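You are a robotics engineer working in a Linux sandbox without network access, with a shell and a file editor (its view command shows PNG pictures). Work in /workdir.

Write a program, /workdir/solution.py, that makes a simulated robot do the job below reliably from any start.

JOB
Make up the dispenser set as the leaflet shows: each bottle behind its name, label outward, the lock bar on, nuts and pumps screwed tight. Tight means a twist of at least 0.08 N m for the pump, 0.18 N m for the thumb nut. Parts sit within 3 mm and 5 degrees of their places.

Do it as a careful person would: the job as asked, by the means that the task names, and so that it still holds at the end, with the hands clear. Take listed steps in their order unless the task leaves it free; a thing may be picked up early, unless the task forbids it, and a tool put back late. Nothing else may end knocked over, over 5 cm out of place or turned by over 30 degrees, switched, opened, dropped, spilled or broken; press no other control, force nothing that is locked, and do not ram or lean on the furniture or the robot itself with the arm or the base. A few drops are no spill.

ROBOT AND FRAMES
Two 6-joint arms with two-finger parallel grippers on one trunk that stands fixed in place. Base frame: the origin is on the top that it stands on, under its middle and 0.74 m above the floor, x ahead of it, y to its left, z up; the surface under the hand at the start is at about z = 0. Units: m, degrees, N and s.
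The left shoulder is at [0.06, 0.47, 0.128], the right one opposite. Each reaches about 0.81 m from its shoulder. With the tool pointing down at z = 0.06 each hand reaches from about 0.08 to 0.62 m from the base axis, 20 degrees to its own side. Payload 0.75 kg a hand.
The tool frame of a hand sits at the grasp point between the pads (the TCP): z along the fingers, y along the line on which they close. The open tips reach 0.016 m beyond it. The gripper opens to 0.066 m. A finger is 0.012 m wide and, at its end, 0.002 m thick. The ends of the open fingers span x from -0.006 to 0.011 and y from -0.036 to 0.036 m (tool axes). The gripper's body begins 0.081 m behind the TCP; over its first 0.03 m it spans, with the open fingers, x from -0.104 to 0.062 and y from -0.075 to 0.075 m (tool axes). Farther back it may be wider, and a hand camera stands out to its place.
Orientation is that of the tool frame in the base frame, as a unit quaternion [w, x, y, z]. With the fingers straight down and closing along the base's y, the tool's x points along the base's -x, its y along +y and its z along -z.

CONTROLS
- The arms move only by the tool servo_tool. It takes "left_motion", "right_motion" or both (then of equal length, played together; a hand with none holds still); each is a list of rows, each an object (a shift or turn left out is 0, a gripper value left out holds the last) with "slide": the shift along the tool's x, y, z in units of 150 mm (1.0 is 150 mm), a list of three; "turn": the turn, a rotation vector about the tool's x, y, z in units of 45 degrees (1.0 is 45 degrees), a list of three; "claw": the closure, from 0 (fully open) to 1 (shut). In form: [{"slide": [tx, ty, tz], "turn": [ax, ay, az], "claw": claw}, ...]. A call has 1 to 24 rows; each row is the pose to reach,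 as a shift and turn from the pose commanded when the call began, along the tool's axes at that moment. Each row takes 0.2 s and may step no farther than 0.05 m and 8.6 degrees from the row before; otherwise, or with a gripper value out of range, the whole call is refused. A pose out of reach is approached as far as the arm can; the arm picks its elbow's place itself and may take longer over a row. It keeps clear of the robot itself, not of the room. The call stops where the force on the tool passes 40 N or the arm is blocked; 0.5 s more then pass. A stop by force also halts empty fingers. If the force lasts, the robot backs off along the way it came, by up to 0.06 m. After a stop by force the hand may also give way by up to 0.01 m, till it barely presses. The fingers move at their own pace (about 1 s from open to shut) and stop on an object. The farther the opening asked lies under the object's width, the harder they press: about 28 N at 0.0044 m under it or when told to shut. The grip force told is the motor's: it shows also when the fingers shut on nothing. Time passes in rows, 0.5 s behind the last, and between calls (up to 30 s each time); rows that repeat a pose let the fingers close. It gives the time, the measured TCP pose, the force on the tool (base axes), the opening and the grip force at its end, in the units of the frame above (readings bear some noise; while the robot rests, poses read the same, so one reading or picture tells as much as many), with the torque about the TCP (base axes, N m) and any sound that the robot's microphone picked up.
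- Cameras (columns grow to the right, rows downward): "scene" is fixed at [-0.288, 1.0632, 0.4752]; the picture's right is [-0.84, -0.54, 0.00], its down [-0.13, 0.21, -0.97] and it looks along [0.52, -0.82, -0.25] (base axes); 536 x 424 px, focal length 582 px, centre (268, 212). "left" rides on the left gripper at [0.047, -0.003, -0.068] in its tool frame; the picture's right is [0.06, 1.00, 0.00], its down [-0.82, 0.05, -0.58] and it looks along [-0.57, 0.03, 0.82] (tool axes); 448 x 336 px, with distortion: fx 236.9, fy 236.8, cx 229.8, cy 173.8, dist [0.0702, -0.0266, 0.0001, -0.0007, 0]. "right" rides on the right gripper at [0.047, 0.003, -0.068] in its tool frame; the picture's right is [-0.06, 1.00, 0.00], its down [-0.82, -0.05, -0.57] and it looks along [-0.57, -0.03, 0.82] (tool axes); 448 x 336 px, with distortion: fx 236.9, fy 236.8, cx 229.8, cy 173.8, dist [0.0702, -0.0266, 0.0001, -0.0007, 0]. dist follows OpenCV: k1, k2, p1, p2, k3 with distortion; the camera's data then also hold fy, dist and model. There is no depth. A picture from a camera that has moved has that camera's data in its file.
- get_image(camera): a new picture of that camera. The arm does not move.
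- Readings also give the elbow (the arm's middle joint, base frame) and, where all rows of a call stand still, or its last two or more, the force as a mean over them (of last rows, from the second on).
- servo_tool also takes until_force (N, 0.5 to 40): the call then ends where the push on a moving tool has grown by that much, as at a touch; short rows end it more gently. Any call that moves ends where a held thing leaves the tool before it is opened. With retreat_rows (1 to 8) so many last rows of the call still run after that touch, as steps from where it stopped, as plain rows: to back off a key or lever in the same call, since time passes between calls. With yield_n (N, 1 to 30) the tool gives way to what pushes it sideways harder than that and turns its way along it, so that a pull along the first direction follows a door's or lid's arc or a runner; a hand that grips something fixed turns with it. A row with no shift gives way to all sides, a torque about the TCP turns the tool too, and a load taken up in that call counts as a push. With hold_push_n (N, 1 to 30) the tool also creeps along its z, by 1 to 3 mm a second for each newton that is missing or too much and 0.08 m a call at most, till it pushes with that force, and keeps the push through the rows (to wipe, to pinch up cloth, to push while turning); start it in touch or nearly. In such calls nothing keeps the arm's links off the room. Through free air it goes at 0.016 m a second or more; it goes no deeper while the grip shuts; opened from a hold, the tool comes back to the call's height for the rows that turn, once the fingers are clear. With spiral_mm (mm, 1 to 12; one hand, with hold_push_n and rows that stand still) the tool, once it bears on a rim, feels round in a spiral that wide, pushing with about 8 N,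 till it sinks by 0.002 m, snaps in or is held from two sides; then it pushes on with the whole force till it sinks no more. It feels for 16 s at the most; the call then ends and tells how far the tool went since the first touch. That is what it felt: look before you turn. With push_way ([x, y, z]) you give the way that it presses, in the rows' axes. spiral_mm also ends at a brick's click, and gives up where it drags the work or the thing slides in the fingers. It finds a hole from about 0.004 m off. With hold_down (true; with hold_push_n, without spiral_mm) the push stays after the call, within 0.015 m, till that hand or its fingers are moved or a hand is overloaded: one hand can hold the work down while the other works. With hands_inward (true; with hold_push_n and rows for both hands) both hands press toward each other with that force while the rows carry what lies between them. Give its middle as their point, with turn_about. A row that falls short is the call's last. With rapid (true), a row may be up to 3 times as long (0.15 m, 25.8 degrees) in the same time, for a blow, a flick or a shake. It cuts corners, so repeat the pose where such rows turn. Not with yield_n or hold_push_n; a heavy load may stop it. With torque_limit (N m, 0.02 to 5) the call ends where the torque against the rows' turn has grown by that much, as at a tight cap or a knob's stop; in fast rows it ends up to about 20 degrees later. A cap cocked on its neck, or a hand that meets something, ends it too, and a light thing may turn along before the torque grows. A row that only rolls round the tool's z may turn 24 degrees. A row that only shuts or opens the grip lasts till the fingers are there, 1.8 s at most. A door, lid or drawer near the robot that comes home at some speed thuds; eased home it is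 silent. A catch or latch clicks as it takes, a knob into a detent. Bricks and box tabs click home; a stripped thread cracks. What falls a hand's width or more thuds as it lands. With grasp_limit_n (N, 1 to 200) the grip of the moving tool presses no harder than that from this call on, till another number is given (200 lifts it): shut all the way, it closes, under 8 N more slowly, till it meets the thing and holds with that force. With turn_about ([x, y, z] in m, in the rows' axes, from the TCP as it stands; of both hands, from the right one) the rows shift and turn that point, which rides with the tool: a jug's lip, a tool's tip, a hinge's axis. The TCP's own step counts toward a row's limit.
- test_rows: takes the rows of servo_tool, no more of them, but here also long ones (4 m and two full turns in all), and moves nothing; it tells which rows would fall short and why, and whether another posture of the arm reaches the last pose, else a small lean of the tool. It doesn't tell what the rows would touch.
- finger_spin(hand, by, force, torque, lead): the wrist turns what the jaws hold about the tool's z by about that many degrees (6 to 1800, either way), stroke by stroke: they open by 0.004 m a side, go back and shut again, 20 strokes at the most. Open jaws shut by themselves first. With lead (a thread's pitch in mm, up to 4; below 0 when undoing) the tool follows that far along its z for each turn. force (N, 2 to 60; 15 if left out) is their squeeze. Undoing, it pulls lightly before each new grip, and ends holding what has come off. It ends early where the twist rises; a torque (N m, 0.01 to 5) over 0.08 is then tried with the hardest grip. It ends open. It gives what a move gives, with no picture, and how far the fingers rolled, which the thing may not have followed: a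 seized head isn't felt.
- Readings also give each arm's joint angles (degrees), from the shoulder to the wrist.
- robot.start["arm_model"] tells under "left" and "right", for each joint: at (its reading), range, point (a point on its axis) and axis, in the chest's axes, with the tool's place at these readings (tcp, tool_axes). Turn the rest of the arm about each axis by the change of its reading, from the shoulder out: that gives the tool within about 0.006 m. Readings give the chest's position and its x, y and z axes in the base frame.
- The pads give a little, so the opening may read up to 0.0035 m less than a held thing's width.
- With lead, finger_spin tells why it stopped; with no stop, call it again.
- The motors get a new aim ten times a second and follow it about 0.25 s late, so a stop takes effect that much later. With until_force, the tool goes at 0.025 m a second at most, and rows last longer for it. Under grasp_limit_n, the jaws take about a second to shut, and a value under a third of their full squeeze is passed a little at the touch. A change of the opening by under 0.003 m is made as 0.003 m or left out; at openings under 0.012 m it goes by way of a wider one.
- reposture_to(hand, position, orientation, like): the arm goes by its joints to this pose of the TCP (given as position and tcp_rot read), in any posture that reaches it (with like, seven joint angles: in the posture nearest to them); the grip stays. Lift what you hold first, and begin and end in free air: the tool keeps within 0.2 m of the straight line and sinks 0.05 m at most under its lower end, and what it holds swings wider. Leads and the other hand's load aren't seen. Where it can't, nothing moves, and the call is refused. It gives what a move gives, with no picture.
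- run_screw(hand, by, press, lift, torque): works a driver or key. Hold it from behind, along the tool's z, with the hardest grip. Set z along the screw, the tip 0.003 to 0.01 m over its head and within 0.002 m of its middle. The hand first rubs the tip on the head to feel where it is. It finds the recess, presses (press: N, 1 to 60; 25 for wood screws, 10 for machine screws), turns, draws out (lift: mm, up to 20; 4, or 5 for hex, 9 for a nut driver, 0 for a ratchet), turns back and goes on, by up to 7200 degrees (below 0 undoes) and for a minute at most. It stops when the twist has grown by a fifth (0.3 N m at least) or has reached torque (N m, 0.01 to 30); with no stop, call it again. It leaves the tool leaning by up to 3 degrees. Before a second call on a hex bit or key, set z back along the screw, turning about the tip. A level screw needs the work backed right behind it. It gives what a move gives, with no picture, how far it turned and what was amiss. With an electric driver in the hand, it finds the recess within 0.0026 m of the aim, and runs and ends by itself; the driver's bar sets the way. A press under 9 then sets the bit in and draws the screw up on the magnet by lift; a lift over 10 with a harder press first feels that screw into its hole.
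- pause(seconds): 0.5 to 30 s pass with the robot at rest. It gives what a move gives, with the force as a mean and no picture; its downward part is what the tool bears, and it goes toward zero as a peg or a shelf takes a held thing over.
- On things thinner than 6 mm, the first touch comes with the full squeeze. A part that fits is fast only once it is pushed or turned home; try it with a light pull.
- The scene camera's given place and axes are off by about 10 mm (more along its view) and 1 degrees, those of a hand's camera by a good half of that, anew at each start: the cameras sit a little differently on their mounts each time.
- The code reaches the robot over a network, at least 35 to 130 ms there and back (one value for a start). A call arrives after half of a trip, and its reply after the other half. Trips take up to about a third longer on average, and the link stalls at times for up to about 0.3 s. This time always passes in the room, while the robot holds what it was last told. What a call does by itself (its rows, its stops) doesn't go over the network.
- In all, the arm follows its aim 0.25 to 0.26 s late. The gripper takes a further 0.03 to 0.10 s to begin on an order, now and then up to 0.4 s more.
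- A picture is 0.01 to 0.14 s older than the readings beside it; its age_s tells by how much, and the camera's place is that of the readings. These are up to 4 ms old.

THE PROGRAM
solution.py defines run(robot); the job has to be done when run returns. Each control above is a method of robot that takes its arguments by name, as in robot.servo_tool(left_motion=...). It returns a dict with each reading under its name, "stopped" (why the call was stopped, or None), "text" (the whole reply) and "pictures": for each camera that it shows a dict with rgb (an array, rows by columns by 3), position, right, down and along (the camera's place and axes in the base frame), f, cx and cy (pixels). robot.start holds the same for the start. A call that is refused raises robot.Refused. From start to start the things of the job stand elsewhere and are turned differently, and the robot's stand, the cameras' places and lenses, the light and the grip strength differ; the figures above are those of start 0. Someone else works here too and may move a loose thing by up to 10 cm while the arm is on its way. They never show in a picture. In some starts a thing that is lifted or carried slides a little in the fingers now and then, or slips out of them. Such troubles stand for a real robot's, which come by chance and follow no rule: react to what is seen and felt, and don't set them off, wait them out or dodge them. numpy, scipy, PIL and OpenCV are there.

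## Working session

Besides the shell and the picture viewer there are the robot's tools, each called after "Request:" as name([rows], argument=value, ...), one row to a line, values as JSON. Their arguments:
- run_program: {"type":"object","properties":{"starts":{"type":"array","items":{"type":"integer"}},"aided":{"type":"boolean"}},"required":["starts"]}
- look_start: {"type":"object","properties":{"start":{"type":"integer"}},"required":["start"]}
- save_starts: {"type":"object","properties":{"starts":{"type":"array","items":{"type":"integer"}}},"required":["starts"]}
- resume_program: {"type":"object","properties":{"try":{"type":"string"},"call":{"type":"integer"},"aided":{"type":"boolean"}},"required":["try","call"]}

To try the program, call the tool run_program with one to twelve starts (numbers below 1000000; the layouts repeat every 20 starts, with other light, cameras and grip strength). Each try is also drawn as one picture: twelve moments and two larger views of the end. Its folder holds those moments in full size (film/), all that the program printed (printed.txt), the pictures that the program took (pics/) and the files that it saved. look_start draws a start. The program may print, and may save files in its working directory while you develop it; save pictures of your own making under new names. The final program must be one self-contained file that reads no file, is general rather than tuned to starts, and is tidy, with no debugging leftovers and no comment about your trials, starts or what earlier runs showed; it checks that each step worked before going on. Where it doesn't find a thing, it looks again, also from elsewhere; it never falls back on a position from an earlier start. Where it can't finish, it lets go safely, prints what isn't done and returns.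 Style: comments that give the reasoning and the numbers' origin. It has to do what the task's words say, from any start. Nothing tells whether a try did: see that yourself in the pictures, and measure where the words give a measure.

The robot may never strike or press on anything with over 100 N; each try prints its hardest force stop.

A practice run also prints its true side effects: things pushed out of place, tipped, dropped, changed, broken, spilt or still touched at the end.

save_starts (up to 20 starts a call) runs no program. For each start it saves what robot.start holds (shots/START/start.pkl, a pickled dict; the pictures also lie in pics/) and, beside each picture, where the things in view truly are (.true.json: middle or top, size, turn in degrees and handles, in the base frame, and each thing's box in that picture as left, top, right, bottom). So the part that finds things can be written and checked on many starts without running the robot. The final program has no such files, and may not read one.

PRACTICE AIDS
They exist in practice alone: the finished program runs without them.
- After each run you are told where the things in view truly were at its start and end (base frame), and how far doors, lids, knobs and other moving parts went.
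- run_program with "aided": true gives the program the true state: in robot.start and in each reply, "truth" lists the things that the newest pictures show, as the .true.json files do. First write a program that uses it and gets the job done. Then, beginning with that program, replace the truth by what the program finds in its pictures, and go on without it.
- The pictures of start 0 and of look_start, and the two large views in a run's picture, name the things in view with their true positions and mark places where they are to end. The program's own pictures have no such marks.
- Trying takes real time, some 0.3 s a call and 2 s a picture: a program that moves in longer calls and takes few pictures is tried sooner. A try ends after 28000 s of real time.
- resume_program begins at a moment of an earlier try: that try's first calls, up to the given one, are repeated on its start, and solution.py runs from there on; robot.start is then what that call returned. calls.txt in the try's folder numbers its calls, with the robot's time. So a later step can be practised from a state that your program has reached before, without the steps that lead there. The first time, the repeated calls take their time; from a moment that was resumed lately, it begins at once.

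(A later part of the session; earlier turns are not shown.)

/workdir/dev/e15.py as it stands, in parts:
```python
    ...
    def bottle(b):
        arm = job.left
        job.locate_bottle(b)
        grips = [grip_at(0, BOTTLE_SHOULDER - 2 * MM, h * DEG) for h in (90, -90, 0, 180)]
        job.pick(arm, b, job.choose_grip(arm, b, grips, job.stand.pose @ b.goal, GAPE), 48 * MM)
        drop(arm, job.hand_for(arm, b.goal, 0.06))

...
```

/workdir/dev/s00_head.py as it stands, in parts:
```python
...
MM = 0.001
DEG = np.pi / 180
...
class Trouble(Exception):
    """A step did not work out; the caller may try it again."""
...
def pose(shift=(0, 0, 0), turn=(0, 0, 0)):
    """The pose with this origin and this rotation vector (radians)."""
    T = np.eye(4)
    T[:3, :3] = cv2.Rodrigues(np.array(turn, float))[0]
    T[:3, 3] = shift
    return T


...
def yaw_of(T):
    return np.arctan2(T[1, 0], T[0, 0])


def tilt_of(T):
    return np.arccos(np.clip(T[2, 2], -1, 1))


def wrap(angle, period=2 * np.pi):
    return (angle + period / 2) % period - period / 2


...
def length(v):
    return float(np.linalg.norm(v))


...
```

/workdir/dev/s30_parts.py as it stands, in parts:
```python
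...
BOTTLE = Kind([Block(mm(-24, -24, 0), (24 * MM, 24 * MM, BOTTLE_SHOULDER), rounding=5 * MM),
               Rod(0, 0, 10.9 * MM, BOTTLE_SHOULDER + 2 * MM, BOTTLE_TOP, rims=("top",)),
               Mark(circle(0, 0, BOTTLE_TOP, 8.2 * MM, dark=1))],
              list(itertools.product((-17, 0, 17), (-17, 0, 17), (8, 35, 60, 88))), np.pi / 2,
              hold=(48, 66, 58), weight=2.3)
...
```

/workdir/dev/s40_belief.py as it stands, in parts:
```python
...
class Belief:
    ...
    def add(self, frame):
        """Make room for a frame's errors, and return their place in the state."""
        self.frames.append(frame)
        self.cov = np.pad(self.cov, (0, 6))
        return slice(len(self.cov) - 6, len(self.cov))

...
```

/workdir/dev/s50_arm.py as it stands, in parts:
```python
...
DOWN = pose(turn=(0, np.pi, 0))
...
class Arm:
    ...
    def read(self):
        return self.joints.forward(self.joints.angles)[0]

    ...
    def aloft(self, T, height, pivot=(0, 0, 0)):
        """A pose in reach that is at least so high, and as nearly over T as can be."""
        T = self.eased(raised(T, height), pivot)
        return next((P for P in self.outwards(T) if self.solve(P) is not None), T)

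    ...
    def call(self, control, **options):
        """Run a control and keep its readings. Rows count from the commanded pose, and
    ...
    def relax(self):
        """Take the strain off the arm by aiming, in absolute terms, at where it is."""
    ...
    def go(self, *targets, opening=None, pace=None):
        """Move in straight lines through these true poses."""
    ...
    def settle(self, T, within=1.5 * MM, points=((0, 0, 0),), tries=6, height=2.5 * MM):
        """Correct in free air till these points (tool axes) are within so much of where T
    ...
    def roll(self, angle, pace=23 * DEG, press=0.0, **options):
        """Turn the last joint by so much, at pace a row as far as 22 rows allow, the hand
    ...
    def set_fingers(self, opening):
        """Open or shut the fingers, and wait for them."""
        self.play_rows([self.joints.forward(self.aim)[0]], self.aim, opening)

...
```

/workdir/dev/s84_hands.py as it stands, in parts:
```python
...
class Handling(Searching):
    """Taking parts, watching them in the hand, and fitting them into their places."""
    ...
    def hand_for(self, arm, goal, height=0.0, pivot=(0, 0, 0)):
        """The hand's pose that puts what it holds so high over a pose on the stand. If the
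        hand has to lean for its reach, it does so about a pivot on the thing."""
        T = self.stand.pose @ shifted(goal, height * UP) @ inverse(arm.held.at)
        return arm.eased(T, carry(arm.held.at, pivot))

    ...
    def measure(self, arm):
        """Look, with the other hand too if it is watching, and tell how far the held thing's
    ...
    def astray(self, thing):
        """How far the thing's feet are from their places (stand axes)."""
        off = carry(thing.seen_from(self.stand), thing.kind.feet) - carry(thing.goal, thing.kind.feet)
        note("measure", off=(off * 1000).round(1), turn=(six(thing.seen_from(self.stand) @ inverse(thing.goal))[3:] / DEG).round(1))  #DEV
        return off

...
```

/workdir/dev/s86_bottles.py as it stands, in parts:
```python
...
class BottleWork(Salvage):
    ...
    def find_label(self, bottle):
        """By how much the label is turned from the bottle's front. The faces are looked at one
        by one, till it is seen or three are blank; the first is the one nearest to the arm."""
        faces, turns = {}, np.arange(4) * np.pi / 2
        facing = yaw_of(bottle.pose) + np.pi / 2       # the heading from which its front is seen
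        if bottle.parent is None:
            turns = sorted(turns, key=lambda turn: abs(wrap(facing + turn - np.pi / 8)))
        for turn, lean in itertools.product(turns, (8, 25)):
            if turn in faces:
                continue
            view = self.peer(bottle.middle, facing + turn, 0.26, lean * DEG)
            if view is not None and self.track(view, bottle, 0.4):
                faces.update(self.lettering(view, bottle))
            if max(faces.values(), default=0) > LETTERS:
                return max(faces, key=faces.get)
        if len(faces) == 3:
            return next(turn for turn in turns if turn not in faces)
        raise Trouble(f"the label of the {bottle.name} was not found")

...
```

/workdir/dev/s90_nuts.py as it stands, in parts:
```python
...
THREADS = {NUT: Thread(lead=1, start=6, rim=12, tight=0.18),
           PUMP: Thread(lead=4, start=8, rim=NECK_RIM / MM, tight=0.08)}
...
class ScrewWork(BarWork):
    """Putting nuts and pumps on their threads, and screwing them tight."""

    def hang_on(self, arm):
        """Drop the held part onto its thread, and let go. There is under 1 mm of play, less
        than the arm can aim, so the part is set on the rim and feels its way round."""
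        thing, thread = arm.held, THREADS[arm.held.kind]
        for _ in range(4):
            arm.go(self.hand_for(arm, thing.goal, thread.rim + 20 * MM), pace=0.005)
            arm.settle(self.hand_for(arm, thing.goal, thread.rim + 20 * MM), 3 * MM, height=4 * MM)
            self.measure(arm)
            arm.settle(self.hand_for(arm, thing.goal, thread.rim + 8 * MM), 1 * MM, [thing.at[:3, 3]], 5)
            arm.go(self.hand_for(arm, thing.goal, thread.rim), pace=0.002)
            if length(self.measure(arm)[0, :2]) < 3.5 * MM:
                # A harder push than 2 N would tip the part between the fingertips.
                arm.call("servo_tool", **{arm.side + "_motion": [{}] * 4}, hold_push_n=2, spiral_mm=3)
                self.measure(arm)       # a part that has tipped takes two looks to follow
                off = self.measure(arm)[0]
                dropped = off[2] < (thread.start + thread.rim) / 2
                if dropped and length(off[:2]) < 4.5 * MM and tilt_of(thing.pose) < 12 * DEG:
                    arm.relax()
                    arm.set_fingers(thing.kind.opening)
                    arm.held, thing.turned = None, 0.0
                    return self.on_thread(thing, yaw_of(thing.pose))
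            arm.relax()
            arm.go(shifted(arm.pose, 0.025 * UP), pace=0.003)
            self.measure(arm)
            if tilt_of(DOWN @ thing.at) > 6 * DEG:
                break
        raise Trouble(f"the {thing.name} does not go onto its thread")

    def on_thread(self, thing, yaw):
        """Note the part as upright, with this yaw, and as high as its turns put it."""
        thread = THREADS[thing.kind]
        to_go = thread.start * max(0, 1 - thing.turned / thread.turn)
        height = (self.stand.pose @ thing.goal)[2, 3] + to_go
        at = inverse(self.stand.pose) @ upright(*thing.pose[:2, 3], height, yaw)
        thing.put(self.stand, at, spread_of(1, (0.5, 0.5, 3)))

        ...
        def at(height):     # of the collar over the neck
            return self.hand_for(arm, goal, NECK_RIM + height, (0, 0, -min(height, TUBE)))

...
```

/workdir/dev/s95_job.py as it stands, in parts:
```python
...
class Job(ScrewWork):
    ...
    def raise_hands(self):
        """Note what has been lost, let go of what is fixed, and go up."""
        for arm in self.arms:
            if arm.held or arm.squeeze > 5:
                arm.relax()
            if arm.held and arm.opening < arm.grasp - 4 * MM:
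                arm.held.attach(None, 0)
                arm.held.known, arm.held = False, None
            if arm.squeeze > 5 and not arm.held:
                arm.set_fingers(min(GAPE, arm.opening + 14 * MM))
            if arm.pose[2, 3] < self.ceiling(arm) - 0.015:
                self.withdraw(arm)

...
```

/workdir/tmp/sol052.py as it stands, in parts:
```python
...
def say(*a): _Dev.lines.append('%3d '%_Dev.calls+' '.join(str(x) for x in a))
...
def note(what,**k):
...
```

```bash
cd /workdir; cat > tmp/ed74.py <<'E'
def sub(path, old, new):
    s=open(path).read(); assert s.count(old)==1,(path,old[:60],s.count(old)); open(path,'w').write(s.replace(old,new))
s=open('dev/s90_nuts.py').read()
a=s.index('    def hang_on(self, arm):'); b=s.index('    def on_thread(self, thing, yaw):')
s=s[:a]+'''    def drops_on(self, arm):
        """Tell whether the held part is seen to drop onto its thread. There is under 1 mm of play,
        less than the arm can aim, so the part is set on the rim and feels its way round."""
        thing, thread = arm.held, THREADS[arm.held.kind]
        arm.go(self.hand_for(arm, thing.goal, thread.rim + 20 * MM), pace=0.005)
        arm.settle(self.hand_for(arm, thing.goal, thread.rim + 20 * MM), 3 * MM, height=4 * MM)
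        self.measure(arm)
        arm.settle(self.hand_for(arm, thing.goal, thread.rim + 8 * MM), 1 * MM, [thing.at[:3, 3]], 5)
        arm.go(self.hand_for(arm, thing.goal, thread.rim), pace=0.002)
        if length(self.measure(arm)[0, :2]) > 3.5 * MM:
            return False
        # A harder push than 2 N would tip the part between the fingertips.
        arm.call("servo_tool", **{arm.side + "_motion": [{}] * 4}, hold_push_n=2, spiral_mm=3)
        self.measure(arm)       # a part that has tipped takes two looks to follow
        off = self.measure(arm)[0]
        dropped = off[2] < (thread.start + thread.rim) / 2
        return dropped and length(off[:2]) < 6 * MM and tilt_of(thing.pose) < 12 * DEG

    def caught(self, arm):
        """Lift a held part that is near its thread by 0.025 m, and tell whether the thread holds
        it back. The soft arm then pulls with a few N; a longer pull would lift the whole set."""
        if arm.held.kind not in THREADS or length(self.astray(arm.held)[0]) > 0.025:
            return False
        arm.relax()
        level = arm.pose[2, 3]
        arm.go(arm.aloft(arm.pose, level + 0.025), pace=0.003)
        note("caught", name=arm.held.name, rose=(arm.pose[2, 3] - level) / MM)  #DEV
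        return arm.pose[2, 3] < level + 0.012

    def hang_on(self, arm):
        """Get the held part onto its thread, and let go."""
        for attempt in range(4):
            if self.caught(arm):
                return self.leave_on_thread(arm)
            if attempt:
                self.measure(arm)
                if tilt_of(DOWN @ arm.held.at) > 6 * DEG:       # it has tipped, and needs a new grip
                    break
            if self.drops_on(arm):
                return self.leave_on_thread(arm)
        raise Trouble(f"the {arm.held.name} does not go onto its thread")

    def leave_on_thread(self, arm):
        """Let go of a part at the start of its thread."""
        thing = arm.held
        arm.relax()
        arm.set_fingers(thing.kind.opening)
        arm.held, thing.turned = None, 0.0
        self.on_thread(thing, yaw_of(thing.pose))

'''+s[b:]
open('dev/s90_nuts.py','w').write(s)
sub('dev/s95_job.py','''                arm.held.known, arm.held = False, None
''','''                arm.held.known, arm.held = False, None
            if arm.held and self.caught(arm):
                self.leave_on_thread(arm)
''')
sub('dev/s86_bottles.py','''        by one, till it is seen or three are blank; the first is the one nearest to the arm."""
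        faces, turns = {}, np.arange(4) * np.pi / 2
        facing = yaw_of(bottle.pose) + np.pi / 2       # the heading from which its front is seen
        if bottle.parent is None:
            turns = sorted(turns, key=lambda turn: abs(wrap(facing + turn - np.pi / 8)))
''','''        by one, till it is seen or three are blank. The first is the one nearest to the arm, or in
        the stand the outward one: along the row, a neighbour's edge could pass for letters."""
        faces, facing = {}, yaw_of(bottle.pose) + np.pi / 2     # the heading from which its front is seen
        in_stand = length(self.astray(bottle).mean(0)) < 0.03
        first = yaw_of(self.stand.pose) + np.pi / 2 if in_stand else np.pi / 8
        turns = sorted(np.arange(4) * np.pi / 2, key=lambda turn: abs(wrap(facing + turn - first)))
''')
E
python3 tmp/ed74.py; sed -n 1,200p dev/s30_parts.py | grep -n -E "feet|Kind\(|DECK|POCKET" ; cat dev/s85_salvage.py
```

```text
9:DECK = 35 * MM              # top of the stand's base
10:POCKET_FLOOR = 12 * MM
40:    feet are the points that have to meet their places."""
43:                 feet=((0, 0, 0),), tail=(), group=Group):
46:        self.feet = np.array(feet, float)
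54:    shapes = [Block(mm(-137, -40, 0), (137 * MM, 40 * MM, DECK), sunk=1.5 * MM)]
56:        corners = [(k * PITCH + i * 24.8 * MM, j * 24.8 * MM, DECK - 1.5 * MM)
60:        shapes += [Rod(x, 0, 6 * MM, DECK, BAR_SEAT),
62:    return Kind(shapes, [(x, 0, 30) for x in (-100, 0, 100)], np.pi)
66:BOTTLE = Kind([Block(mm(-24, -24, 0), (24 * MM, 24 * MM, BOTTLE_SHOULDER), rounding=5 * MM),
71:BAR = Kind([Plate(mm(-137, -22, 0), (137 * MM, 22 * MM, BAR_THICKNESS), 1.5 * MM,
74:           hold=(44, 56, 4), weight=0.6, feet=((-POST, 0, 0), (POST, 0, 0)))
75:NUT = Kind([Rod(0, 0, *mm(8, 0, 7), rims=("foot",)), Rod(0, 0, *mm(13.2, 7, 18.4), rims=("foot",)),
78:PUMP = Kind([Rod(0, 0, *mm(16, 0, 17.5), dark=1), Rod(0, 0, *mm(6, 17.5, 28), rims=(), dark=1),
92:RACK = Kind([Block(mm(-120, -18, 6), (120 * MM, 18 * MM, RACK_TOP))],


# ---------------------------------------------------------------- fallen parts
# A part on its side is taken with the hand slanting one way, and stood up with the
# hand slanting the other way. One that is upside down is first laid on its side.

class Salvage(Handling):
    """Taking a part in the usual way if that can be done, and else first standing it up."""

    def __init__(self, robot):
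        super().__init__(robot)
        self.dice = np.random.default_rng(0)

    def slanting_grips(self, thing):
        """The ways to take a part as it lies, best first: arm, grip, and its lean on the part."""
        kind, found = thing.kind, []
        sides = {BOTTLE: HEADINGS[::6], BAR: HEADINGS[::12]}.get(kind, HEADINGS)
        places = BAR_GRIPS if kind is BAR else [0]
        for x, side, lean in itertools.product(places, sides, range(-175, 180, 10)):
            grip = hand_pose((x, 0, kind.waist), side, lean * DEG) @ pose(-PINCH)
            T = thing.pose @ grip
            if lean_of(T) < 56 * DEG and abs(T[2, 1]) < 0.5:
                room = self.room(thing, thing.pose, grip)
                # Level fingers and a small lean on the part are best. A little chance
                # makes a second try go differently from a failed one.
                merit = min(room / MM, 8) - 6 * abs(T[2, 1]) - 0.05 * abs(lean) + self.dice.random()
                found += [(merit - 2 * arm.overreach(T), arm, grip, lean * DEG)
                          for arm in self.arms if room > -2 * MM and self.reaches(arm, T)]
        return [way[1:] for way in sorted(found, key=lambda way: -way[0])]

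    def free_spots(self, thing):
        """Places to leave a part at, each with the room round it: where it came from, and
        the roomiest ones on the bare top in the left arm's reach."""
        others = self.obstacles(thing)

        def room(spot, points):
            return np.linalg.norm(points[:, :2] - spot[:2], axis=1).min(initial=1.0)

        spots = [np.array([x, y, 0]) for x in np.arange(0.14, 0.47, 0.04)
                 for y in np.arange(0.02, 0.19, 0.02)]
        spots = [(spot, min(room(spot, others), room(spot, self.trays) + 5 * MM)) for spot in spots
                 if self.left.overreach(hand_pose(spot + 0.1 * UP, 0)) < -0.02]
        spots = sorted(spots, key=lambda spot: -min(spot[1], room(spot[0], others) / 2))[:12:2]
        if thing.kind is PUMP or thing.home is None:
            return spots
        return [(thing.home[:3, 3], room(thing.home[:3, 3], others))] + spots

    def placings(self, thing, grip, lean, standing, spots):
        """Poses in which a part so held may be left, standing or on its side."""
        if thing.kind is BAR:
            if standing and thing.home is not None:
                yield from (thing.home @ pose(turn=yaw * UP) for yaw in (0, np.pi))
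            return
        if thing.kind is PUMP and standing:
            neck = self.stand.pose @ shifted(thing.goal, NECK_RIM * UP)
            yield from (neck @ pose(turn=yaw * UP) for yaw in HEADINGS if abs(lean) < 66 * DEG)
            return
        lean -= 0 if standing else np.sign(lean) * 90 * DEG
        # A nut rights itself from 35 degrees, so it may be let go before it is quite round.
        shorts = (0, 10, 20) if thing.kind is NUT else (0,)
        leans = [lean - np.sign(lean) * short * DEG for short in shorts]
        for lean, (spot, room), heading in itertools.product(leans, spots, HEADINGS[::2]):
            at = hand_pose((0, 0, 0), heading, lean) @ inverse(grip)
            skin = carry(at, thing.kind.skin[::3])
            middle = (skin.min(0) + skin.max(0)) / 2
            # Laid across the arm's line, it can be taken again from either end.
            across = abs(np.sin(heading - self.outward(self.left, spot))) > 0.7
            fits = np.linalg.norm((skin - middle)[:, :2], axis=1).max() + 8 * MM < room
            if abs(lean) < 60 * DEG and fits and (standing or across):
                yield shifted(at, spot - np.r_[middle[:2], skin[:, 2].min()])

    def salvage(self, thing):
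        """Move a part that cannot be taken as usual, if possible to stand where it can."""
        ways, spots = self.slanting_grips(thing), self.free_spots(thing)
        for standing, (arm, grip, lean) in itertools.product((True, False), ways):
            for at in self.placings(thing, grip, lean, standing, spots):
                # The thing will not lie in the hand just as planned, so some reach is kept spare.
                if (arm.overreach(at @ grip) < -0.01 and self.room(thing, at, grip) > 3 * MM
                        and self.reaches(arm, at @ grip)):
                    note("salvage", side=arm.side, lean=float(lean / DEG), hand=thing.pose @ grip, to=at, then=at @ grip, room=self.room(thing, thing.pose, grip), ways=len(ways))  #DEV
                    self.pick(arm, thing, grip, 0.03, [at, thing.pose])
                    return self.put_away(arm)
        raise Trouble(f"there is no way to take the {thing.name}")

    def serves(self, arm, thing, grip):
        """Whether the arm can take the thing with this grip and also bring it to its goal."""
        here, there = thing.pose @ grip, self.stand.pose @ thing.goal @ grip
        return (lean_of(here) < 35 * DEG and self.room(thing, thing.pose, grip) > 2 * MM
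                and self.reaches(arm, here) and self.reaches(arm, arm.eased(there)))

    def take(self, thing, arms, grips, height=0.03, refuges=()):
        """Lift the thing with the first arm and grip that serve, and tell which arm that is."""
        for arm, grip in itertools.product(arms, grips):
            if self.serves(arm, thing, grip):
                self.pick(arm, thing, grip, height, refuges)
                return arm
        self.salvage(thing)
        raise Trouble(f"the {thing.name} had to be moved first")
```

```bash
cd /workdir; sed -i 's/length(self.astray(bottle).mean(0)) < 0.03/length(self.astray(bottle)[0]) < 0.03/' dev/s86_bottles.py
cat > dev/e28.py <<'E'

# provoke: rejected bottles, caught and free parts
_release, _drops = Handling.release, ScrewWork.drops_on
_done = set()
def release(self, arm, opening):
    thing = arm.held
    _release(self, arm, opening)
    if thing.kind is BOTTLE and id(thing) not in _done:
        _done.add(id(thing)); raise Trouble("PROVOKED bottle")
def drops_on(self, arm):
    thing = arm.held
    ok = _drops(self, arm)
    if not ok or id(thing) in _done: return ok
    _done.add(id(thing))
    k = (self.nuts + self.pumps).index(thing)
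    say('PROVOKE', k)
    if k in (0, 2, 4):
        arm.relax(); arm.roll((60 if k == 0 else 30) * DEG, 6 * DEG, 1 * MM)
    if k == 4: raise Trouble("PROVOKED caught")
    return False
Handling.release, ScrewWork.drops_on = release, drops_on
E
python3 build.py dev/e28.py
```

```text
2645 lines
```

Request:
run_program(starts=[253,257,241,246,250,255], aided=true)

```text
start 253: the program ran to its end; ended at 1564 s after 882 calls; force stops 0; side effects: none; picture: runs/074_start253/film.png
truly, at the start (base frame, m): dispenser stand middle [0.312, 0.069, 0.064], turned 39.0 degrees; shampoo bottle middle [0.367, 0.349, 0.068], turned -93.0 degrees; conditioner bottle middle [0.467, 0.344, 0.068], turned -93.0 degrees; body wash bottle middle [0.267, 0.353, 0.068], turned -93.0 degrees; lock bar middle [0.346, -0.184, 0.024], turned 8.0 degrees; pump middle [0.268, -0.286, 0.074], turned -82.0 degrees; pump middle [0.352, -0.274, 0.074], turned -82.0 degrees; thumb nut middle [0.313, 0.266, 0.016], turned -3.0 degrees; thumb nut middle [0.413, 0.262, 0.016], turned -3.0 degrees; blue pump tray middle [0.352, -0.229, 0.047], turned -82.0 degrees; blue bottle tray middle [0.365, 0.314, 0.007], turned -93.0 degrees; dispenser leaflet middle [0.697, -0.014, 0.133], turned -104.0 degrees
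truly, at the end (base frame, m): dispenser stand middle [0.245, 0.051, 0.064], turned -16.0 degrees; shampoo bottle middle [0.181, 0.07, 0.074], turned -18.0 degrees; conditioner bottle middle [0.245, 0.051, 0.074], turned -17.0 degrees; body wash bottle middle [0.308, 0.033, 0.074], turned -18.0 degrees; lock bar middle [0.244, 0.051, 0.112], turned -16.0 degrees; pump middle [0.305, 0.028, 0.1], turned -32.0 degrees; pump middle [0.242, 0.046, 0.1], turned -28.0 degrees; pump middle [0.178, 0.064, 0.1], turned -32.0 degrees; thumb nut middle [0.128, 0.085, 0.125], turned -86.0 degrees; thumb nut middle [0.362, 0.018, 0.125], turned -116.0 degrees; blue pump tray middle [0.352, -0.229, 0.047], turned -82.0 degrees; blue bottle tray middle [0.365, 0.314, 0.007], turned -93.0 degrees
The dispenser set is made up.

start 257: the program ran to its end; ended at 1598 s after 963 calls; force stops 0; side effects: none; picture: runs/074_start257/film.png
truly, at the start (base frame, m): dispenser stand middle [0.315, 0.015, 0.064], turned 75.0 degrees; shampoo bottle middle [0.38, 0.346, 0.068], turned -94.0 degrees; conditioner bottle middle [0.48, 0.34, 0.068], turned -94.0 degrees; body wash bottle middle [0.28, 0.352, 0.068], turned -94.0 degrees; lock bar middle [0.388, -0.198, 0.024], turned 0.0 degrees; pump middle [0.296, -0.288, 0.074], turned -90.0 degrees; pump middle [0.381, -0.288, 0.074], turned -90.0 degrees; pump middle [0.466, -0.289, 0.074], turned -90.0 degrees; thumb nut middle [0.325, 0.264, 0.016], turned -4.0 degrees; thumb nut middle [0.424, 0.258, 0.016], turned -4.0 degrees; blue pump tray middle [0.388, -0.243, 0.047], turned -90.0 degrees; blue bottle tray middle [0.378, 0.311, 0.007], turned -94.0 degrees; dispenser leaflet middle [0.677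, 0.099, 0.133], turned -89.0 degrees
truly, at the end (base frame, m): dispenser stand middle [0.225, 0.001, 0.064], turned 8.0 degrees; shampoo bottle middle [0.16, -0.008, 0.074], turned 7.0 degrees; conditioner bottle middle [0.225, 0.001, 0.074], turned 7.0 degrees; body wash bottle middle [0.29, 0.011, 0.074], turned 6.0 degrees; lock bar middle [0.224, 0.001, 0.112], turned 8.0 degrees; pump middle [0.291, 0.004, 0.1], turned 7.0 degrees; pump middle [0.226, -0.005, 0.1], turned 7.0 degrees; pump middle [0.161, -0.015, 0.1], turned 7.0 degrees; thumb nut middle [0.104, -0.017, 0.125], turned -76.0 degrees; thumb nut middle [0.346, 0.019, 0.125], turned -83.0 degrees; blue pump tray middle [0.388, -0.243, 0.047], turned -90.0 degrees; blue bottle tray middle [0.378, 0.311, 0.007], turned -94.0 degrees; spindle middle [0.295, 0.64, 0.056], turned 0.0 degrees; divider middle [0.185, 0.643, 0.044], turned -90.0 degrees; spindle middle [0.295, 0.69, 0.056], turned 0.0 degrees; dispenser leaflet middle [0.677, 0.099, 0.133], turned -89.0 degrees
The dispenser set is made up.

start 241: the program ran to its end; ended at 920 s after 541 calls; force stops 0; side effects: none; picture: runs/074_start241/film.png
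truly, at the start (base frame, m): dispenser stand middle [0.319, 0.011, 0.064], turned -6.0 degrees; shampoo bottle middle [0.38, 0.36, 0.068], turned -92.0 degrees; conditioner bottle middle [0.48, 0.356, 0.068], turned -92.0 degrees; body wash bottle middle [0.28, 0.364, 0.068], turned -92.0 degrees; lock bar middle [0.377, -0.172, 0.024], turned -8.0 degrees; pump middle [0.274, -0.249, 0.074], turned -98.0 degrees; pump middle [0.358, -0.26, 0.074], turned -98.0 degrees; thumb nut middle [0.327, 0.277, 0.016], turned -2.0 degrees; thumb nut middle [0.427, 0.273, 0.016], turned -2.0 degrees; blue pump tray middle [0.371, -0.216, 0.047], turned -98.0 degrees; blue bottle tray middle [0.379, 0.325, 0.007], turned -92.0 degrees; dispenser leaflet middle [0.684, 0.057, 0.133], turned -91.0 degrees
truly, at the end (base frame, m): dispenser stand middle [0.208, 0.013, 0.064], turned 3.0 degrees; shampoo bottle middle [0.143, 0.01, 0.074], turned 3.0 degrees; conditioner bottle middle [0.209, 0.013, 0.074], turned 3.0 degrees; body wash bottle middle [0.274, 0.016, 0.074], turned 3.0 degrees; lock bar middle [0.207, 0.013, 0.112], turned 3.0 degrees; pump middle [0.274, -0.249, 0.074], turned -98.0 degrees; pump middle [0.358, -0.26, 0.074], turned -98.0 degrees; pump middle [0.443, -0.271, 0.074], turned -98.0 degrees; thumb nut middle [0.086, 0.007, 0.131], turned -102.0 degrees; thumb nut middle [0.427, 0.273, 0.016], turned -2.0 degrees; blue pump tray middle [0.371, -0.216, 0.047], turned -98.0 degrees; blue bottle tray middle [0.379, 0.325, 0.007], turned -92.0 degrees; spindle middle [0.295, 0.64, 0.056], turned 0.0 degrees; divider middle [0.185, 0.643, 0.044], turned -90.0 degrees; spindle middle [0.295, 0.69, 0.056], turned 0.0 degrees; divider middle [0.185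, 0.691, 0.044], turned -90.0 degrees
Gave up, as the left arm was stopped: stopped in row 5 (left hand): the held thing left the tool; the commanded pose i. Not done: the first thumb nut, the second thumb nut, the pump of the shampoo bottle, the pump of the conditioner bottle, the pump of the body wash bottle.

start 246: the program ran to its end; ended at 1757 s after 972 calls; force stops 0; side effects: none; picture: runs/074_start246/film.png
truly, at the start (base frame, m): dispenser stand middle [0.381, 0.096, 0.064], turned 20.0 degrees; shampoo bottle middle [0.381, 0.37, 0.068], turned -102.0 degrees; conditioner bottle middle [0.479, 0.349, 0.068], turned -102.0 degrees; body wash bottle middle [0.283, 0.391, 0.068], turned -102.0 degrees; lock bar middle [0.375, -0.207, 0.024], turned -2.0 degrees; pump middle [0.28, -0.293, 0.074], turned -92.0 degrees; pump middle [0.365, -0.297, 0.074], turned -92.0 degrees; pump middle [0.45, -0.3, 0.074], turned -92.0 degrees; thumb nut middle [0.315, 0.297, 0.016], turned -12.0 degrees; thumb nut middle [0.412, 0.276, 0.016], turned -12.0 degrees; blue bottle tray middle [0.374, 0.336, 0.007], turned -102.0 degrees; blue pump tray middle [0.373, -0.252, 0.047], turned -92.0 degrees; dispenser leaflet middle [0.674, 0.136, 0.133], turned -92.0 degrees
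truly, at the end (base frame, m): dispenser stand middle [0.256, 0.06, 0.064], turned -9.0 degrees; shampoo bottle middle [0.19, 0.071, 0.074], turned -11.0 degrees; conditioner bottle middle [0.255, 0.06, 0.074], turned -11.0 degrees; body wash bottle middle [0.321, 0.049, 0.074], turned -11.0 degrees; lock bar middle [0.254, 0.06, 0.112], turned -9.0 degrees; pump middle [0.318, 0.043, 0.1], turned -26.0 degrees; pump middle [0.187, 0.065, 0.1], turned -34.0 degrees; pump middle [0.253, 0.054, 0.1], turned -21.0 degrees; thumb nut middle [0.376, 0.04, 0.125], turned -104.0 degrees; thumb nut middle [0.135, 0.08, 0.125], turned -111.0 degrees; blue pump tray middle [0.373, -0.252, 0.047], turned -92.0 degrees; blue bottle tray middle [0.374, 0.336, 0.007], turned -102.0 degrees; dispenser leaflet middle [0.674, 0.136, 0.133], turned -92.0 degrees
The dispenser set is made up.

start 250: the program ran to its end; ended at 1549 s after 913 calls; force stops 0; side effects: none; picture: runs/074_start250/film.png
truly, at the start (base frame, m): dispenser stand middle [0.338, -0.039, 0.064], turned -170.0 degrees; shampoo bottle middle [0.362, 0.378, 0.068], turned -90.0 degrees; conditioner bottle middle [0.462, 0.378, 0.068], turned -90.0 degrees; body wash bottle middle [0.262, 0.377, 0.068], turned -90.0 degrees; lock bar middle [0.358, -0.202, 0.024], turned 3.0 degrees; pump middle [0.271, -0.296, 0.074], turned -87.0 degrees; pump middle [0.356, -0.292, 0.074], turned -87.0 degrees; pump middle [0.44, -0.273, 0.074], turned -15.0 degrees; thumb nut middle [0.312, 0.292, 0.016], turned 0.0 degrees; thumb nut middle [0.412, 0.293, 0.016], turned 0.0 degrees; blue pump tray middle [0.36, -0.247, 0.047], turned -87.0 degrees; blue bottle tray middle [0.362,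 0.343, 0.007], turned -90.0 degrees; dispenser leaflet middle [0.632, 0.118, 0.133], turned -90.0 degrees
truly, at the end (base frame, m): dispenser stand middle [0.221, -0.001, 0.064], turned -166.0 degrees; shampoo bottle middle [0.284, 0.015, 0.074], turned -166.0 degrees; conditioner bottle middle [0.221, -0.001, 0.074], turned -168.0 degrees; body wash bottle middle [0.156, -0.017, 0.074], turned -168.0 degrees; lock bar middle [0.221, -0.001, 0.112], turned 14.0 degrees; pump middle [0.155, -0.01, 0.1], turned -170.0 degrees; pump middle [0.219, 0.005, 0.1], turned -167.0 degrees; pump middle [0.281, 0.02, 0.1], turned -151.0 degrees; thumb nut middle [0.339, 0.028, 0.125], turned -54.0 degrees; thumb nut middle [0.102, -0.03, 0.125], turned -82.0 degrees; blue pump tray middle [0.36, -0.247, 0.047], turned -87.0 degrees; blue bottle tray middle [0.362, 0.343, 0.007], turned -90.0 degrees; dispenser leaflet middle [0.632, 0.118, 0.133], turned -90.0 degrees
The dispenser set is made up.

start 255: the program ran to its end; ended at 1625 s after 957 calls; force stops 0; side effects: none; picture: runs/074_start255/film.png
truly, at the start (base frame, m): dispenser stand middle [0.349, 0.014, 0.064], turned -178.0 degrees; shampoo bottle middle [0.377, 0.351, 0.068], turned -97.0 degrees; conditioner bottle middle [0.476, 0.338, 0.068], turned -97.0 degrees; body wash bottle middle [0.278, 0.364, 0.068], turned -97.0 degrees; lock bar middle [0.359, -0.166, 0.024], turned -2.0 degrees; pump middle [0.264, -0.252, 0.074], turned -92.0 degrees; pump middle [0.349, -0.255, 0.074], turned -92.0 degrees; pump middle [0.434, -0.259, 0.074], turned -92.0 degrees; thumb nut middle [0.316, 0.273, 0.016], turned -7.0 degrees; thumb nut middle [0.415, 0.26, 0.016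], turned -7.0 degrees; blue pump tray middle [0.357, -0.211, 0.047], turned -92.0 degrees; blue bottle tray middle [0.372, 0.317, 0.007], turned -97.0 degrees; dispenser leaflet middle [0.685, 0.061, 0.133], turned -86.0 degrees
truly, at the end (base frame, m): dispenser stand middle [0.217, -0.003, 0.064], turned -168.0 degrees; shampoo bottle middle [0.281, 0.01, 0.074], turned -170.0 degrees; conditioner bottle middle [0.217, -0.003, 0.074], turned -170.0 degrees; body wash bottle middle [0.153, -0.017, 0.074], turned -168.0 degrees; lock bar middle [0.218, -0.003, 0.112], turned 12.0 degrees; pump middle [0.153, -0.01, 0.1], turned 177.0 degrees; pump middle [0.217, 0.004, 0.1], turned 175.0 degrees; pump middle [0.281, 0.017, 0.1], turned -180.0 degrees; thumb nut middle [0.336, 0.022, 0.125], turned -55.0 degrees; thumb nut middle [0.097, -0.028, 0.125], turned -117.0 degrees; blue pump tray middle [0.357, -0.212, 0.047], turned -92.0 degrees; blue bottle tray middle [0.372, 0.317, 0.007], turned -97.0 degrees
The dispenser set is made up.
```

```bash
cd /workdir; for s in 253 257 241 246 250 255; do echo "== $s"; grep -E "PROVOKE|caught|TROUBLE|DONE|lettering" runs/074_start$s/dev.txt | cut -c1-150 | grep -v "DONE.*\(camera\|names\|reach\)"; done
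```

```text
== 253
 49 lettering {'name': 'shampoo bottle', 'faces': {270: 0.32}}
 83 TROUBLE {'text': 'PROVOKED bottle'}
 95 lettering {'name': 'shampoo bottle', 'faces': {0: 0.314}}
 95 DONE {'step': 'the shampoo bottle'}
102 lettering {'name': 'conditioner bottle', 'faces': {180: 0.294}}
139 TROUBLE {'text': 'PROVOKED bottle'}
153 lettering {'name': 'conditioner bottle', 'faces': {270: 0.307}}
153 DONE {'step': 'the conditioner bottle'}
158 lettering {'name': 'body wash bottle', 'faces': {180: 0.281}}
191 TROUBLE {'text': 'PROVOKED bottle'}
203 lettering {'name': 'body wash bottle', 'faces': {0: 0.297}}
203 DONE {'step': 'the body wash bottle'}
246 DONE {'step': 'the lock bar'}
276 PROVOKE 0
280 caught {'name': 'thumb nut', 'rose': 12.3665}
283 TROUBLE {'text': 'the stand is no longer where it was seen'}
286 caught {'name': 'thumb nut', 'rose': 13.6913}
399 DONE {'step': 'the first thumb nut'}
428 PROVOKE 1
430 caught {'name': 'thumb nut', 'rose': 30.0929}
519 DONE {'step': 'the second thumb nut'}
557 PROVOKE 2
561 caught {'name': 'pump', 'rose': 4.3718}
584 TROUBLE {'text': 'the right hand cannot reach [0.186 0.071 0.151]'}
635 DONE {'step': 'the pump of the shampoo bottle'}
671 PROVOKE 3
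673 caught {'name': 'pump', 'rose': 29.461}
687 caught {'name': 'pump', 'rose': 32.5645}
708 TROUBLE {'text': 'the right hand cannot reach [0.247 0.055 0.155]'}
773 DONE {'step': 'the pump of the conditioner bottle'}
807 PROVOKE 4
809 TROUBLE {'text': 'PROVOKED caught'}
812 caught {'name': 'pump', 'rose': 0.6468}
881 DONE {'step': 'the pump of the body wash bottle'}
== 257
 52 lettering {'name': 'shampoo bottle', 'faces': {180: 0.271}}
 92 TROUBLE {'text': 'PROVOKED bottle'}
104 lettering {'name': 'shampoo bottle', 'faces': {0: 0.291}}
104 DONE {'step': 'the shampoo bottle'}
111 lettering {'name': 'conditioner bottle', 'faces': {270: 0.231}}
149 TROUBLE {'text': 'PROVOKED bottle'}
163 lettering {'name': 'conditioner bottle', 'faces': {0: 0.265}}
163 DONE {'step': 'the conditioner bottle'}
168 lettering {'name': 'body wash bottle', 'faces': {270: 0.24}}
198 TROUBLE {'text': 'PROVOKED bottle'}
210 lettering {'name': 'body wash bottle', 'faces': {0: 0.251}}
210 DONE {'step': 'the body wash bottle'}
251 DONE {'step': 'the lock bar'}
280 PROVOKE 0
284 caught {'name': 'thumb nut', 'rose': 25.9376}
381 DONE {'step': 'the first thumb nut'}
411 PROVOKE 1
413 caught {'name': 'thumb nut', 'rose': 27.9914}
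626 DONE {'step': 'the second thumb nut'}
664 PROVOKE 2
668 caught {'name': 'pump', 'rose': 23.0985}
745 DONE {'step': 'the pump of the shampoo bottle'}
780 PROVOKE 3
782 caught {'name': 'pump', 'rose': 23.6867}
855 DONE {'step': 'the pump of the conditioner bottle'}
884 PROVOKE 4
886 TROUBLE {'text': 'PROVOKED caught'}
889 caught {'name': 'pump', 'rose': 6.2764}
962 DONE {'step': 'the pump of the body wash bottle'}
== 241
 76 lettering {'name': 'shampoo bottle', 'faces': {270: 0.248}}
106 TROUBLE {'text': 'PROVOKED bottle'}
118 lettering {'name': 'shampoo bottle', 'faces': {0: 0.27}}
118 DONE {'step': 'the shampoo bottle'}
125 lettering {'name': 'conditioner bottle', 'faces': {270: 0.216}}
174 TROUBLE {'text': 'PROVOKED bottle'}
188 lettering {'name': 'conditioner bottle', 'faces': {270: 0.245}}
188 DONE {'step': 'the conditioner bottle'}
193 lettering {'name': 'body wash bottle', 'faces': {180: 0.25}}
224 TROUBLE {'text': 'PROVOKED bottle'}
236 lettering {'name': 'body wash bottle', 'faces': {0: 0.236}}
236 DONE {'step': 'the body wash bottle'}
272 DONE {'step': 'the lock bar'}
304 PROVOKE 0
308 TROUBLE {'text': 'the left arm was stopped: stopped in row 10 (left hand): the held thing left the tool; the commanded pose '}
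333 TROUBLE {'text': 'the left arm was stopped: stopped in row 4 (left hand): the held thing left the tool; the commanded pose i'}
361 TROUBLE {'text': 'the right arm was stopped: stopped in row 3 (right hand): the held thing left the tool; the commanded pose '}
387 TROUBLE {'text': 'the left arm was stopped: stopped in row 5 (left hand): the held thing left the tool; the commanded pose i'}
411 TROUBLE {'text': 'the left arm was stopped: stopped in row 5 (left hand): the held thing left the tool; the commanded pose i'}
435 TROUBLE {'text': 'the left arm was stopped: stopped in row 5 (left hand): the held thing left the tool; the commanded pose i'}
462 TROUBLE {'text': 'the left arm was stopped: stopped in row 3 (left hand): the held thing left the tool; the commanded pose i'}
487 TROUBLE {'text': 'the left arm was stopped: stopped in row 5 (left hand): the held thing left the tool; the commanded pose i'}
512 TROUBLE {'text': 'the left arm was stopped: stopped in row 5 (left hand): the held thing left the tool; the commanded pose i'}
537 TROUBLE {'text': 'the left arm was stopped: stopped in row 5 (left hand): the held thing left the tool; the commanded pose i'}
== 246
 52 lettering {'name': 'shampoo bottle', 'faces': {180: 0.27}}
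 82 TROUBLE {'text': 'PROVOKED bottle'}
 95 lettering {'name': 'shampoo bottle', 'faces': {0: 0.275}}
139 lettering {'name': 'shampoo bottle', 'faces': {0: 0.266}}
139 DONE {'step': 'the shampoo bottle'}
146 lettering {'name': 'conditioner bottle', 'faces': {180: 0.225}}
183 TROUBLE {'text': 'PROVOKED bottle'}
197 lettering {'name': 'conditioner bottle', 'faces': {0: 0.218}}
197 DONE {'step': 'the conditioner bottle'}
202 lettering {'name': 'body wash bottle', 'faces': {180: 0.238}}
249 TROUBLE {'text': 'PROVOKED bottle'}
261 lettering {'name': 'body wash bottle', 'faces': {0: 0.225}}
261 DONE {'step': 'the body wash bottle'}
301 DONE {'step': 'the lock bar'}
332 PROVOKE 0
336 caught {'name': 'thumb nut', 'rose': 16.6507}
339 TROUBLE {'text': 'the stand is no longer where it was seen'}
342 caught {'name': 'thumb nut', 'rose': 14.5271}
457 DONE {'step': 'the first thumb nut'}
484 caught {'name': 'thumb nut', 'rose': 27.2858}
485 TROUBLE {'text': 'the thumb nut does not go onto its thread'}
527 PROVOKE 1
529 caught {'name': 'thumb nut', 'rose': 8.7935}
609 DONE {'step': 'the second thumb nut'}
659 PROVOKE 2
663 caught {'name': 'pump', 'rose': 0.6644}
669 TROUBLE {'text': 'the right hand cannot reach [0.185 0.075 0.154]'}
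739 DONE {'step': 'the pump of the shampoo bottle'}
780 PROVOKE 3
782 caught {'name': 'pump', 'rose': 23.3525}
801 TROUBLE {'text': 'the right hand cannot reach [0.251 0.064 0.154]'}
867 DONE {'step': 'the pump of the conditioner bottle'}
900 PROVOKE 4
902 TROUBLE {'text': 'PROVOKED caught'}
905 caught {'name': 'pump', 'rose': 0.4244}
971 DONE {'step': 'the pump of the body wash bottle'}
== 250
 49 lettering {'name': 'shampoo bottle', 'faces': {180: 0.258}}
 84 TROUBLE {'text': 'PROVOKED bottle'}
 96 lettering {'name': 'shampoo bottle', 'faces': {180: 0.287}}
 96 DONE {'step': 'the shampoo bottle'}
102 lettering {'name': 'conditioner bottle', 'faces': {270: 0.211}}
136 TROUBLE {'text': 'PROVOKED bottle'}
151 lettering {'name': 'conditioner bottle', 'faces': {180: 0.224}}
196 lettering {'name': 'conditioner bottle', 'faces': {0: 0.244}}
196 DONE {'step': 'the conditioner bottle'}
200 lettering {'name': 'body wash bottle', 'faces': {270: 0.233}}
240 TROUBLE {'text': 'PROVOKED bottle'}
253 lettering {'name': 'body wash bottle', 'faces': {180: 0.232}}
253 DONE {'step': 'the body wash bottle'}
298 DONE {'step': 'the lock bar'}
330 PROVOKE 0
334 caught {'name': 'thumb nut', 'rose': 11.5847}
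435 DONE {'step': 'the first thumb nut'}
465 PROVOKE 1
467 caught {'name': 'thumb nut', 'rose': 19.1228}
559 DONE {'step': 'the second thumb nut'}
596 PROVOKE 2
600 caught {'name': 'pump', 'rose': 30.3196}
682 DONE {'step': 'the pump of the shampoo bottle'}
714 PROVOKE 3
716 caught {'name': 'pump', 'rose': 23.9193}
797 DONE {'step': 'the pump of the conditioner bottle'}
830 PROVOKE 4
832 TROUBLE {'text': 'PROVOKED caught'}
835 caught {'name': 'pump', 'rose': 7.9337}
912 DONE {'step': 'the pump of the body wash bottle'}
== 255
 34 lettering {'name': 'shampoo bottle', 'faces': {180: 0.259}}
 72 TROUBLE {'text': 'PROVOKED bottle'}
 85 lettering {'name': 'shampoo bottle', 'faces': {180: 0.266}}
124 lettering {'name': 'shampoo bottle', 'faces': {0: 0.28}}
124 DONE {'step': 'the shampoo bottle'}
130 lettering {'name': 'conditioner bottle', 'faces': {180: 0.245}}
164 TROUBLE {'text': 'PROVOKED bottle'}
179 lettering {'name': 'conditioner bottle', 'faces': {90: 0.245}}
221 lettering {'name': 'conditioner bottle', 'faces': {0: 0.23}}
221 DONE {'step': 'the conditioner bottle'}
225 lettering {'name': 'body wash bottle', 'faces': {180: 0.245}}
263 TROUBLE {'text': 'PROVOKED bottle'}
276 lettering {'name': 'body wash bottle', 'faces': {0: 0.227}}
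276 DONE {'step': 'the body wash bottle'}
311 DONE {'step': 'the lock bar'}
342 PROVOKE 0
346 caught {'name': 'thumb nut', 'rose': 10.8239}
431 DONE {'step': 'the first thumb nut'}
444 TROUBLE {'text': 'the left arm was stopped: stopped in row 6 (left hand): the held thing left the tool; the commanded pose i'}
481 PROVOKE 1
483 caught {'name': 'thumb nut', 'rose': 18.8303}
484 TROUBLE {'text': 'the thumb nut does not go onto its thread'}
609 DONE {'step': 'the second thumb nut'}
645 PROVOKE 2
649 caught {'name': 'pump', 'rose': 31.639}
733 DONE {'step': 'the pump of the shampoo bottle'}
765 PROVOKE 3
767 caught {'name': 'pump', 'rose': 24.6438}
844 DONE {'step': 'the pump of the conditioner bottle'}
872 PROVOKE 4
874 TROUBLE {'text': 'PROVOKED caught'}
877 caught {'name': 'pump', 'rose': 7.9643}
956 DONE {'step': 'the pump of the body wash bottle'}
```

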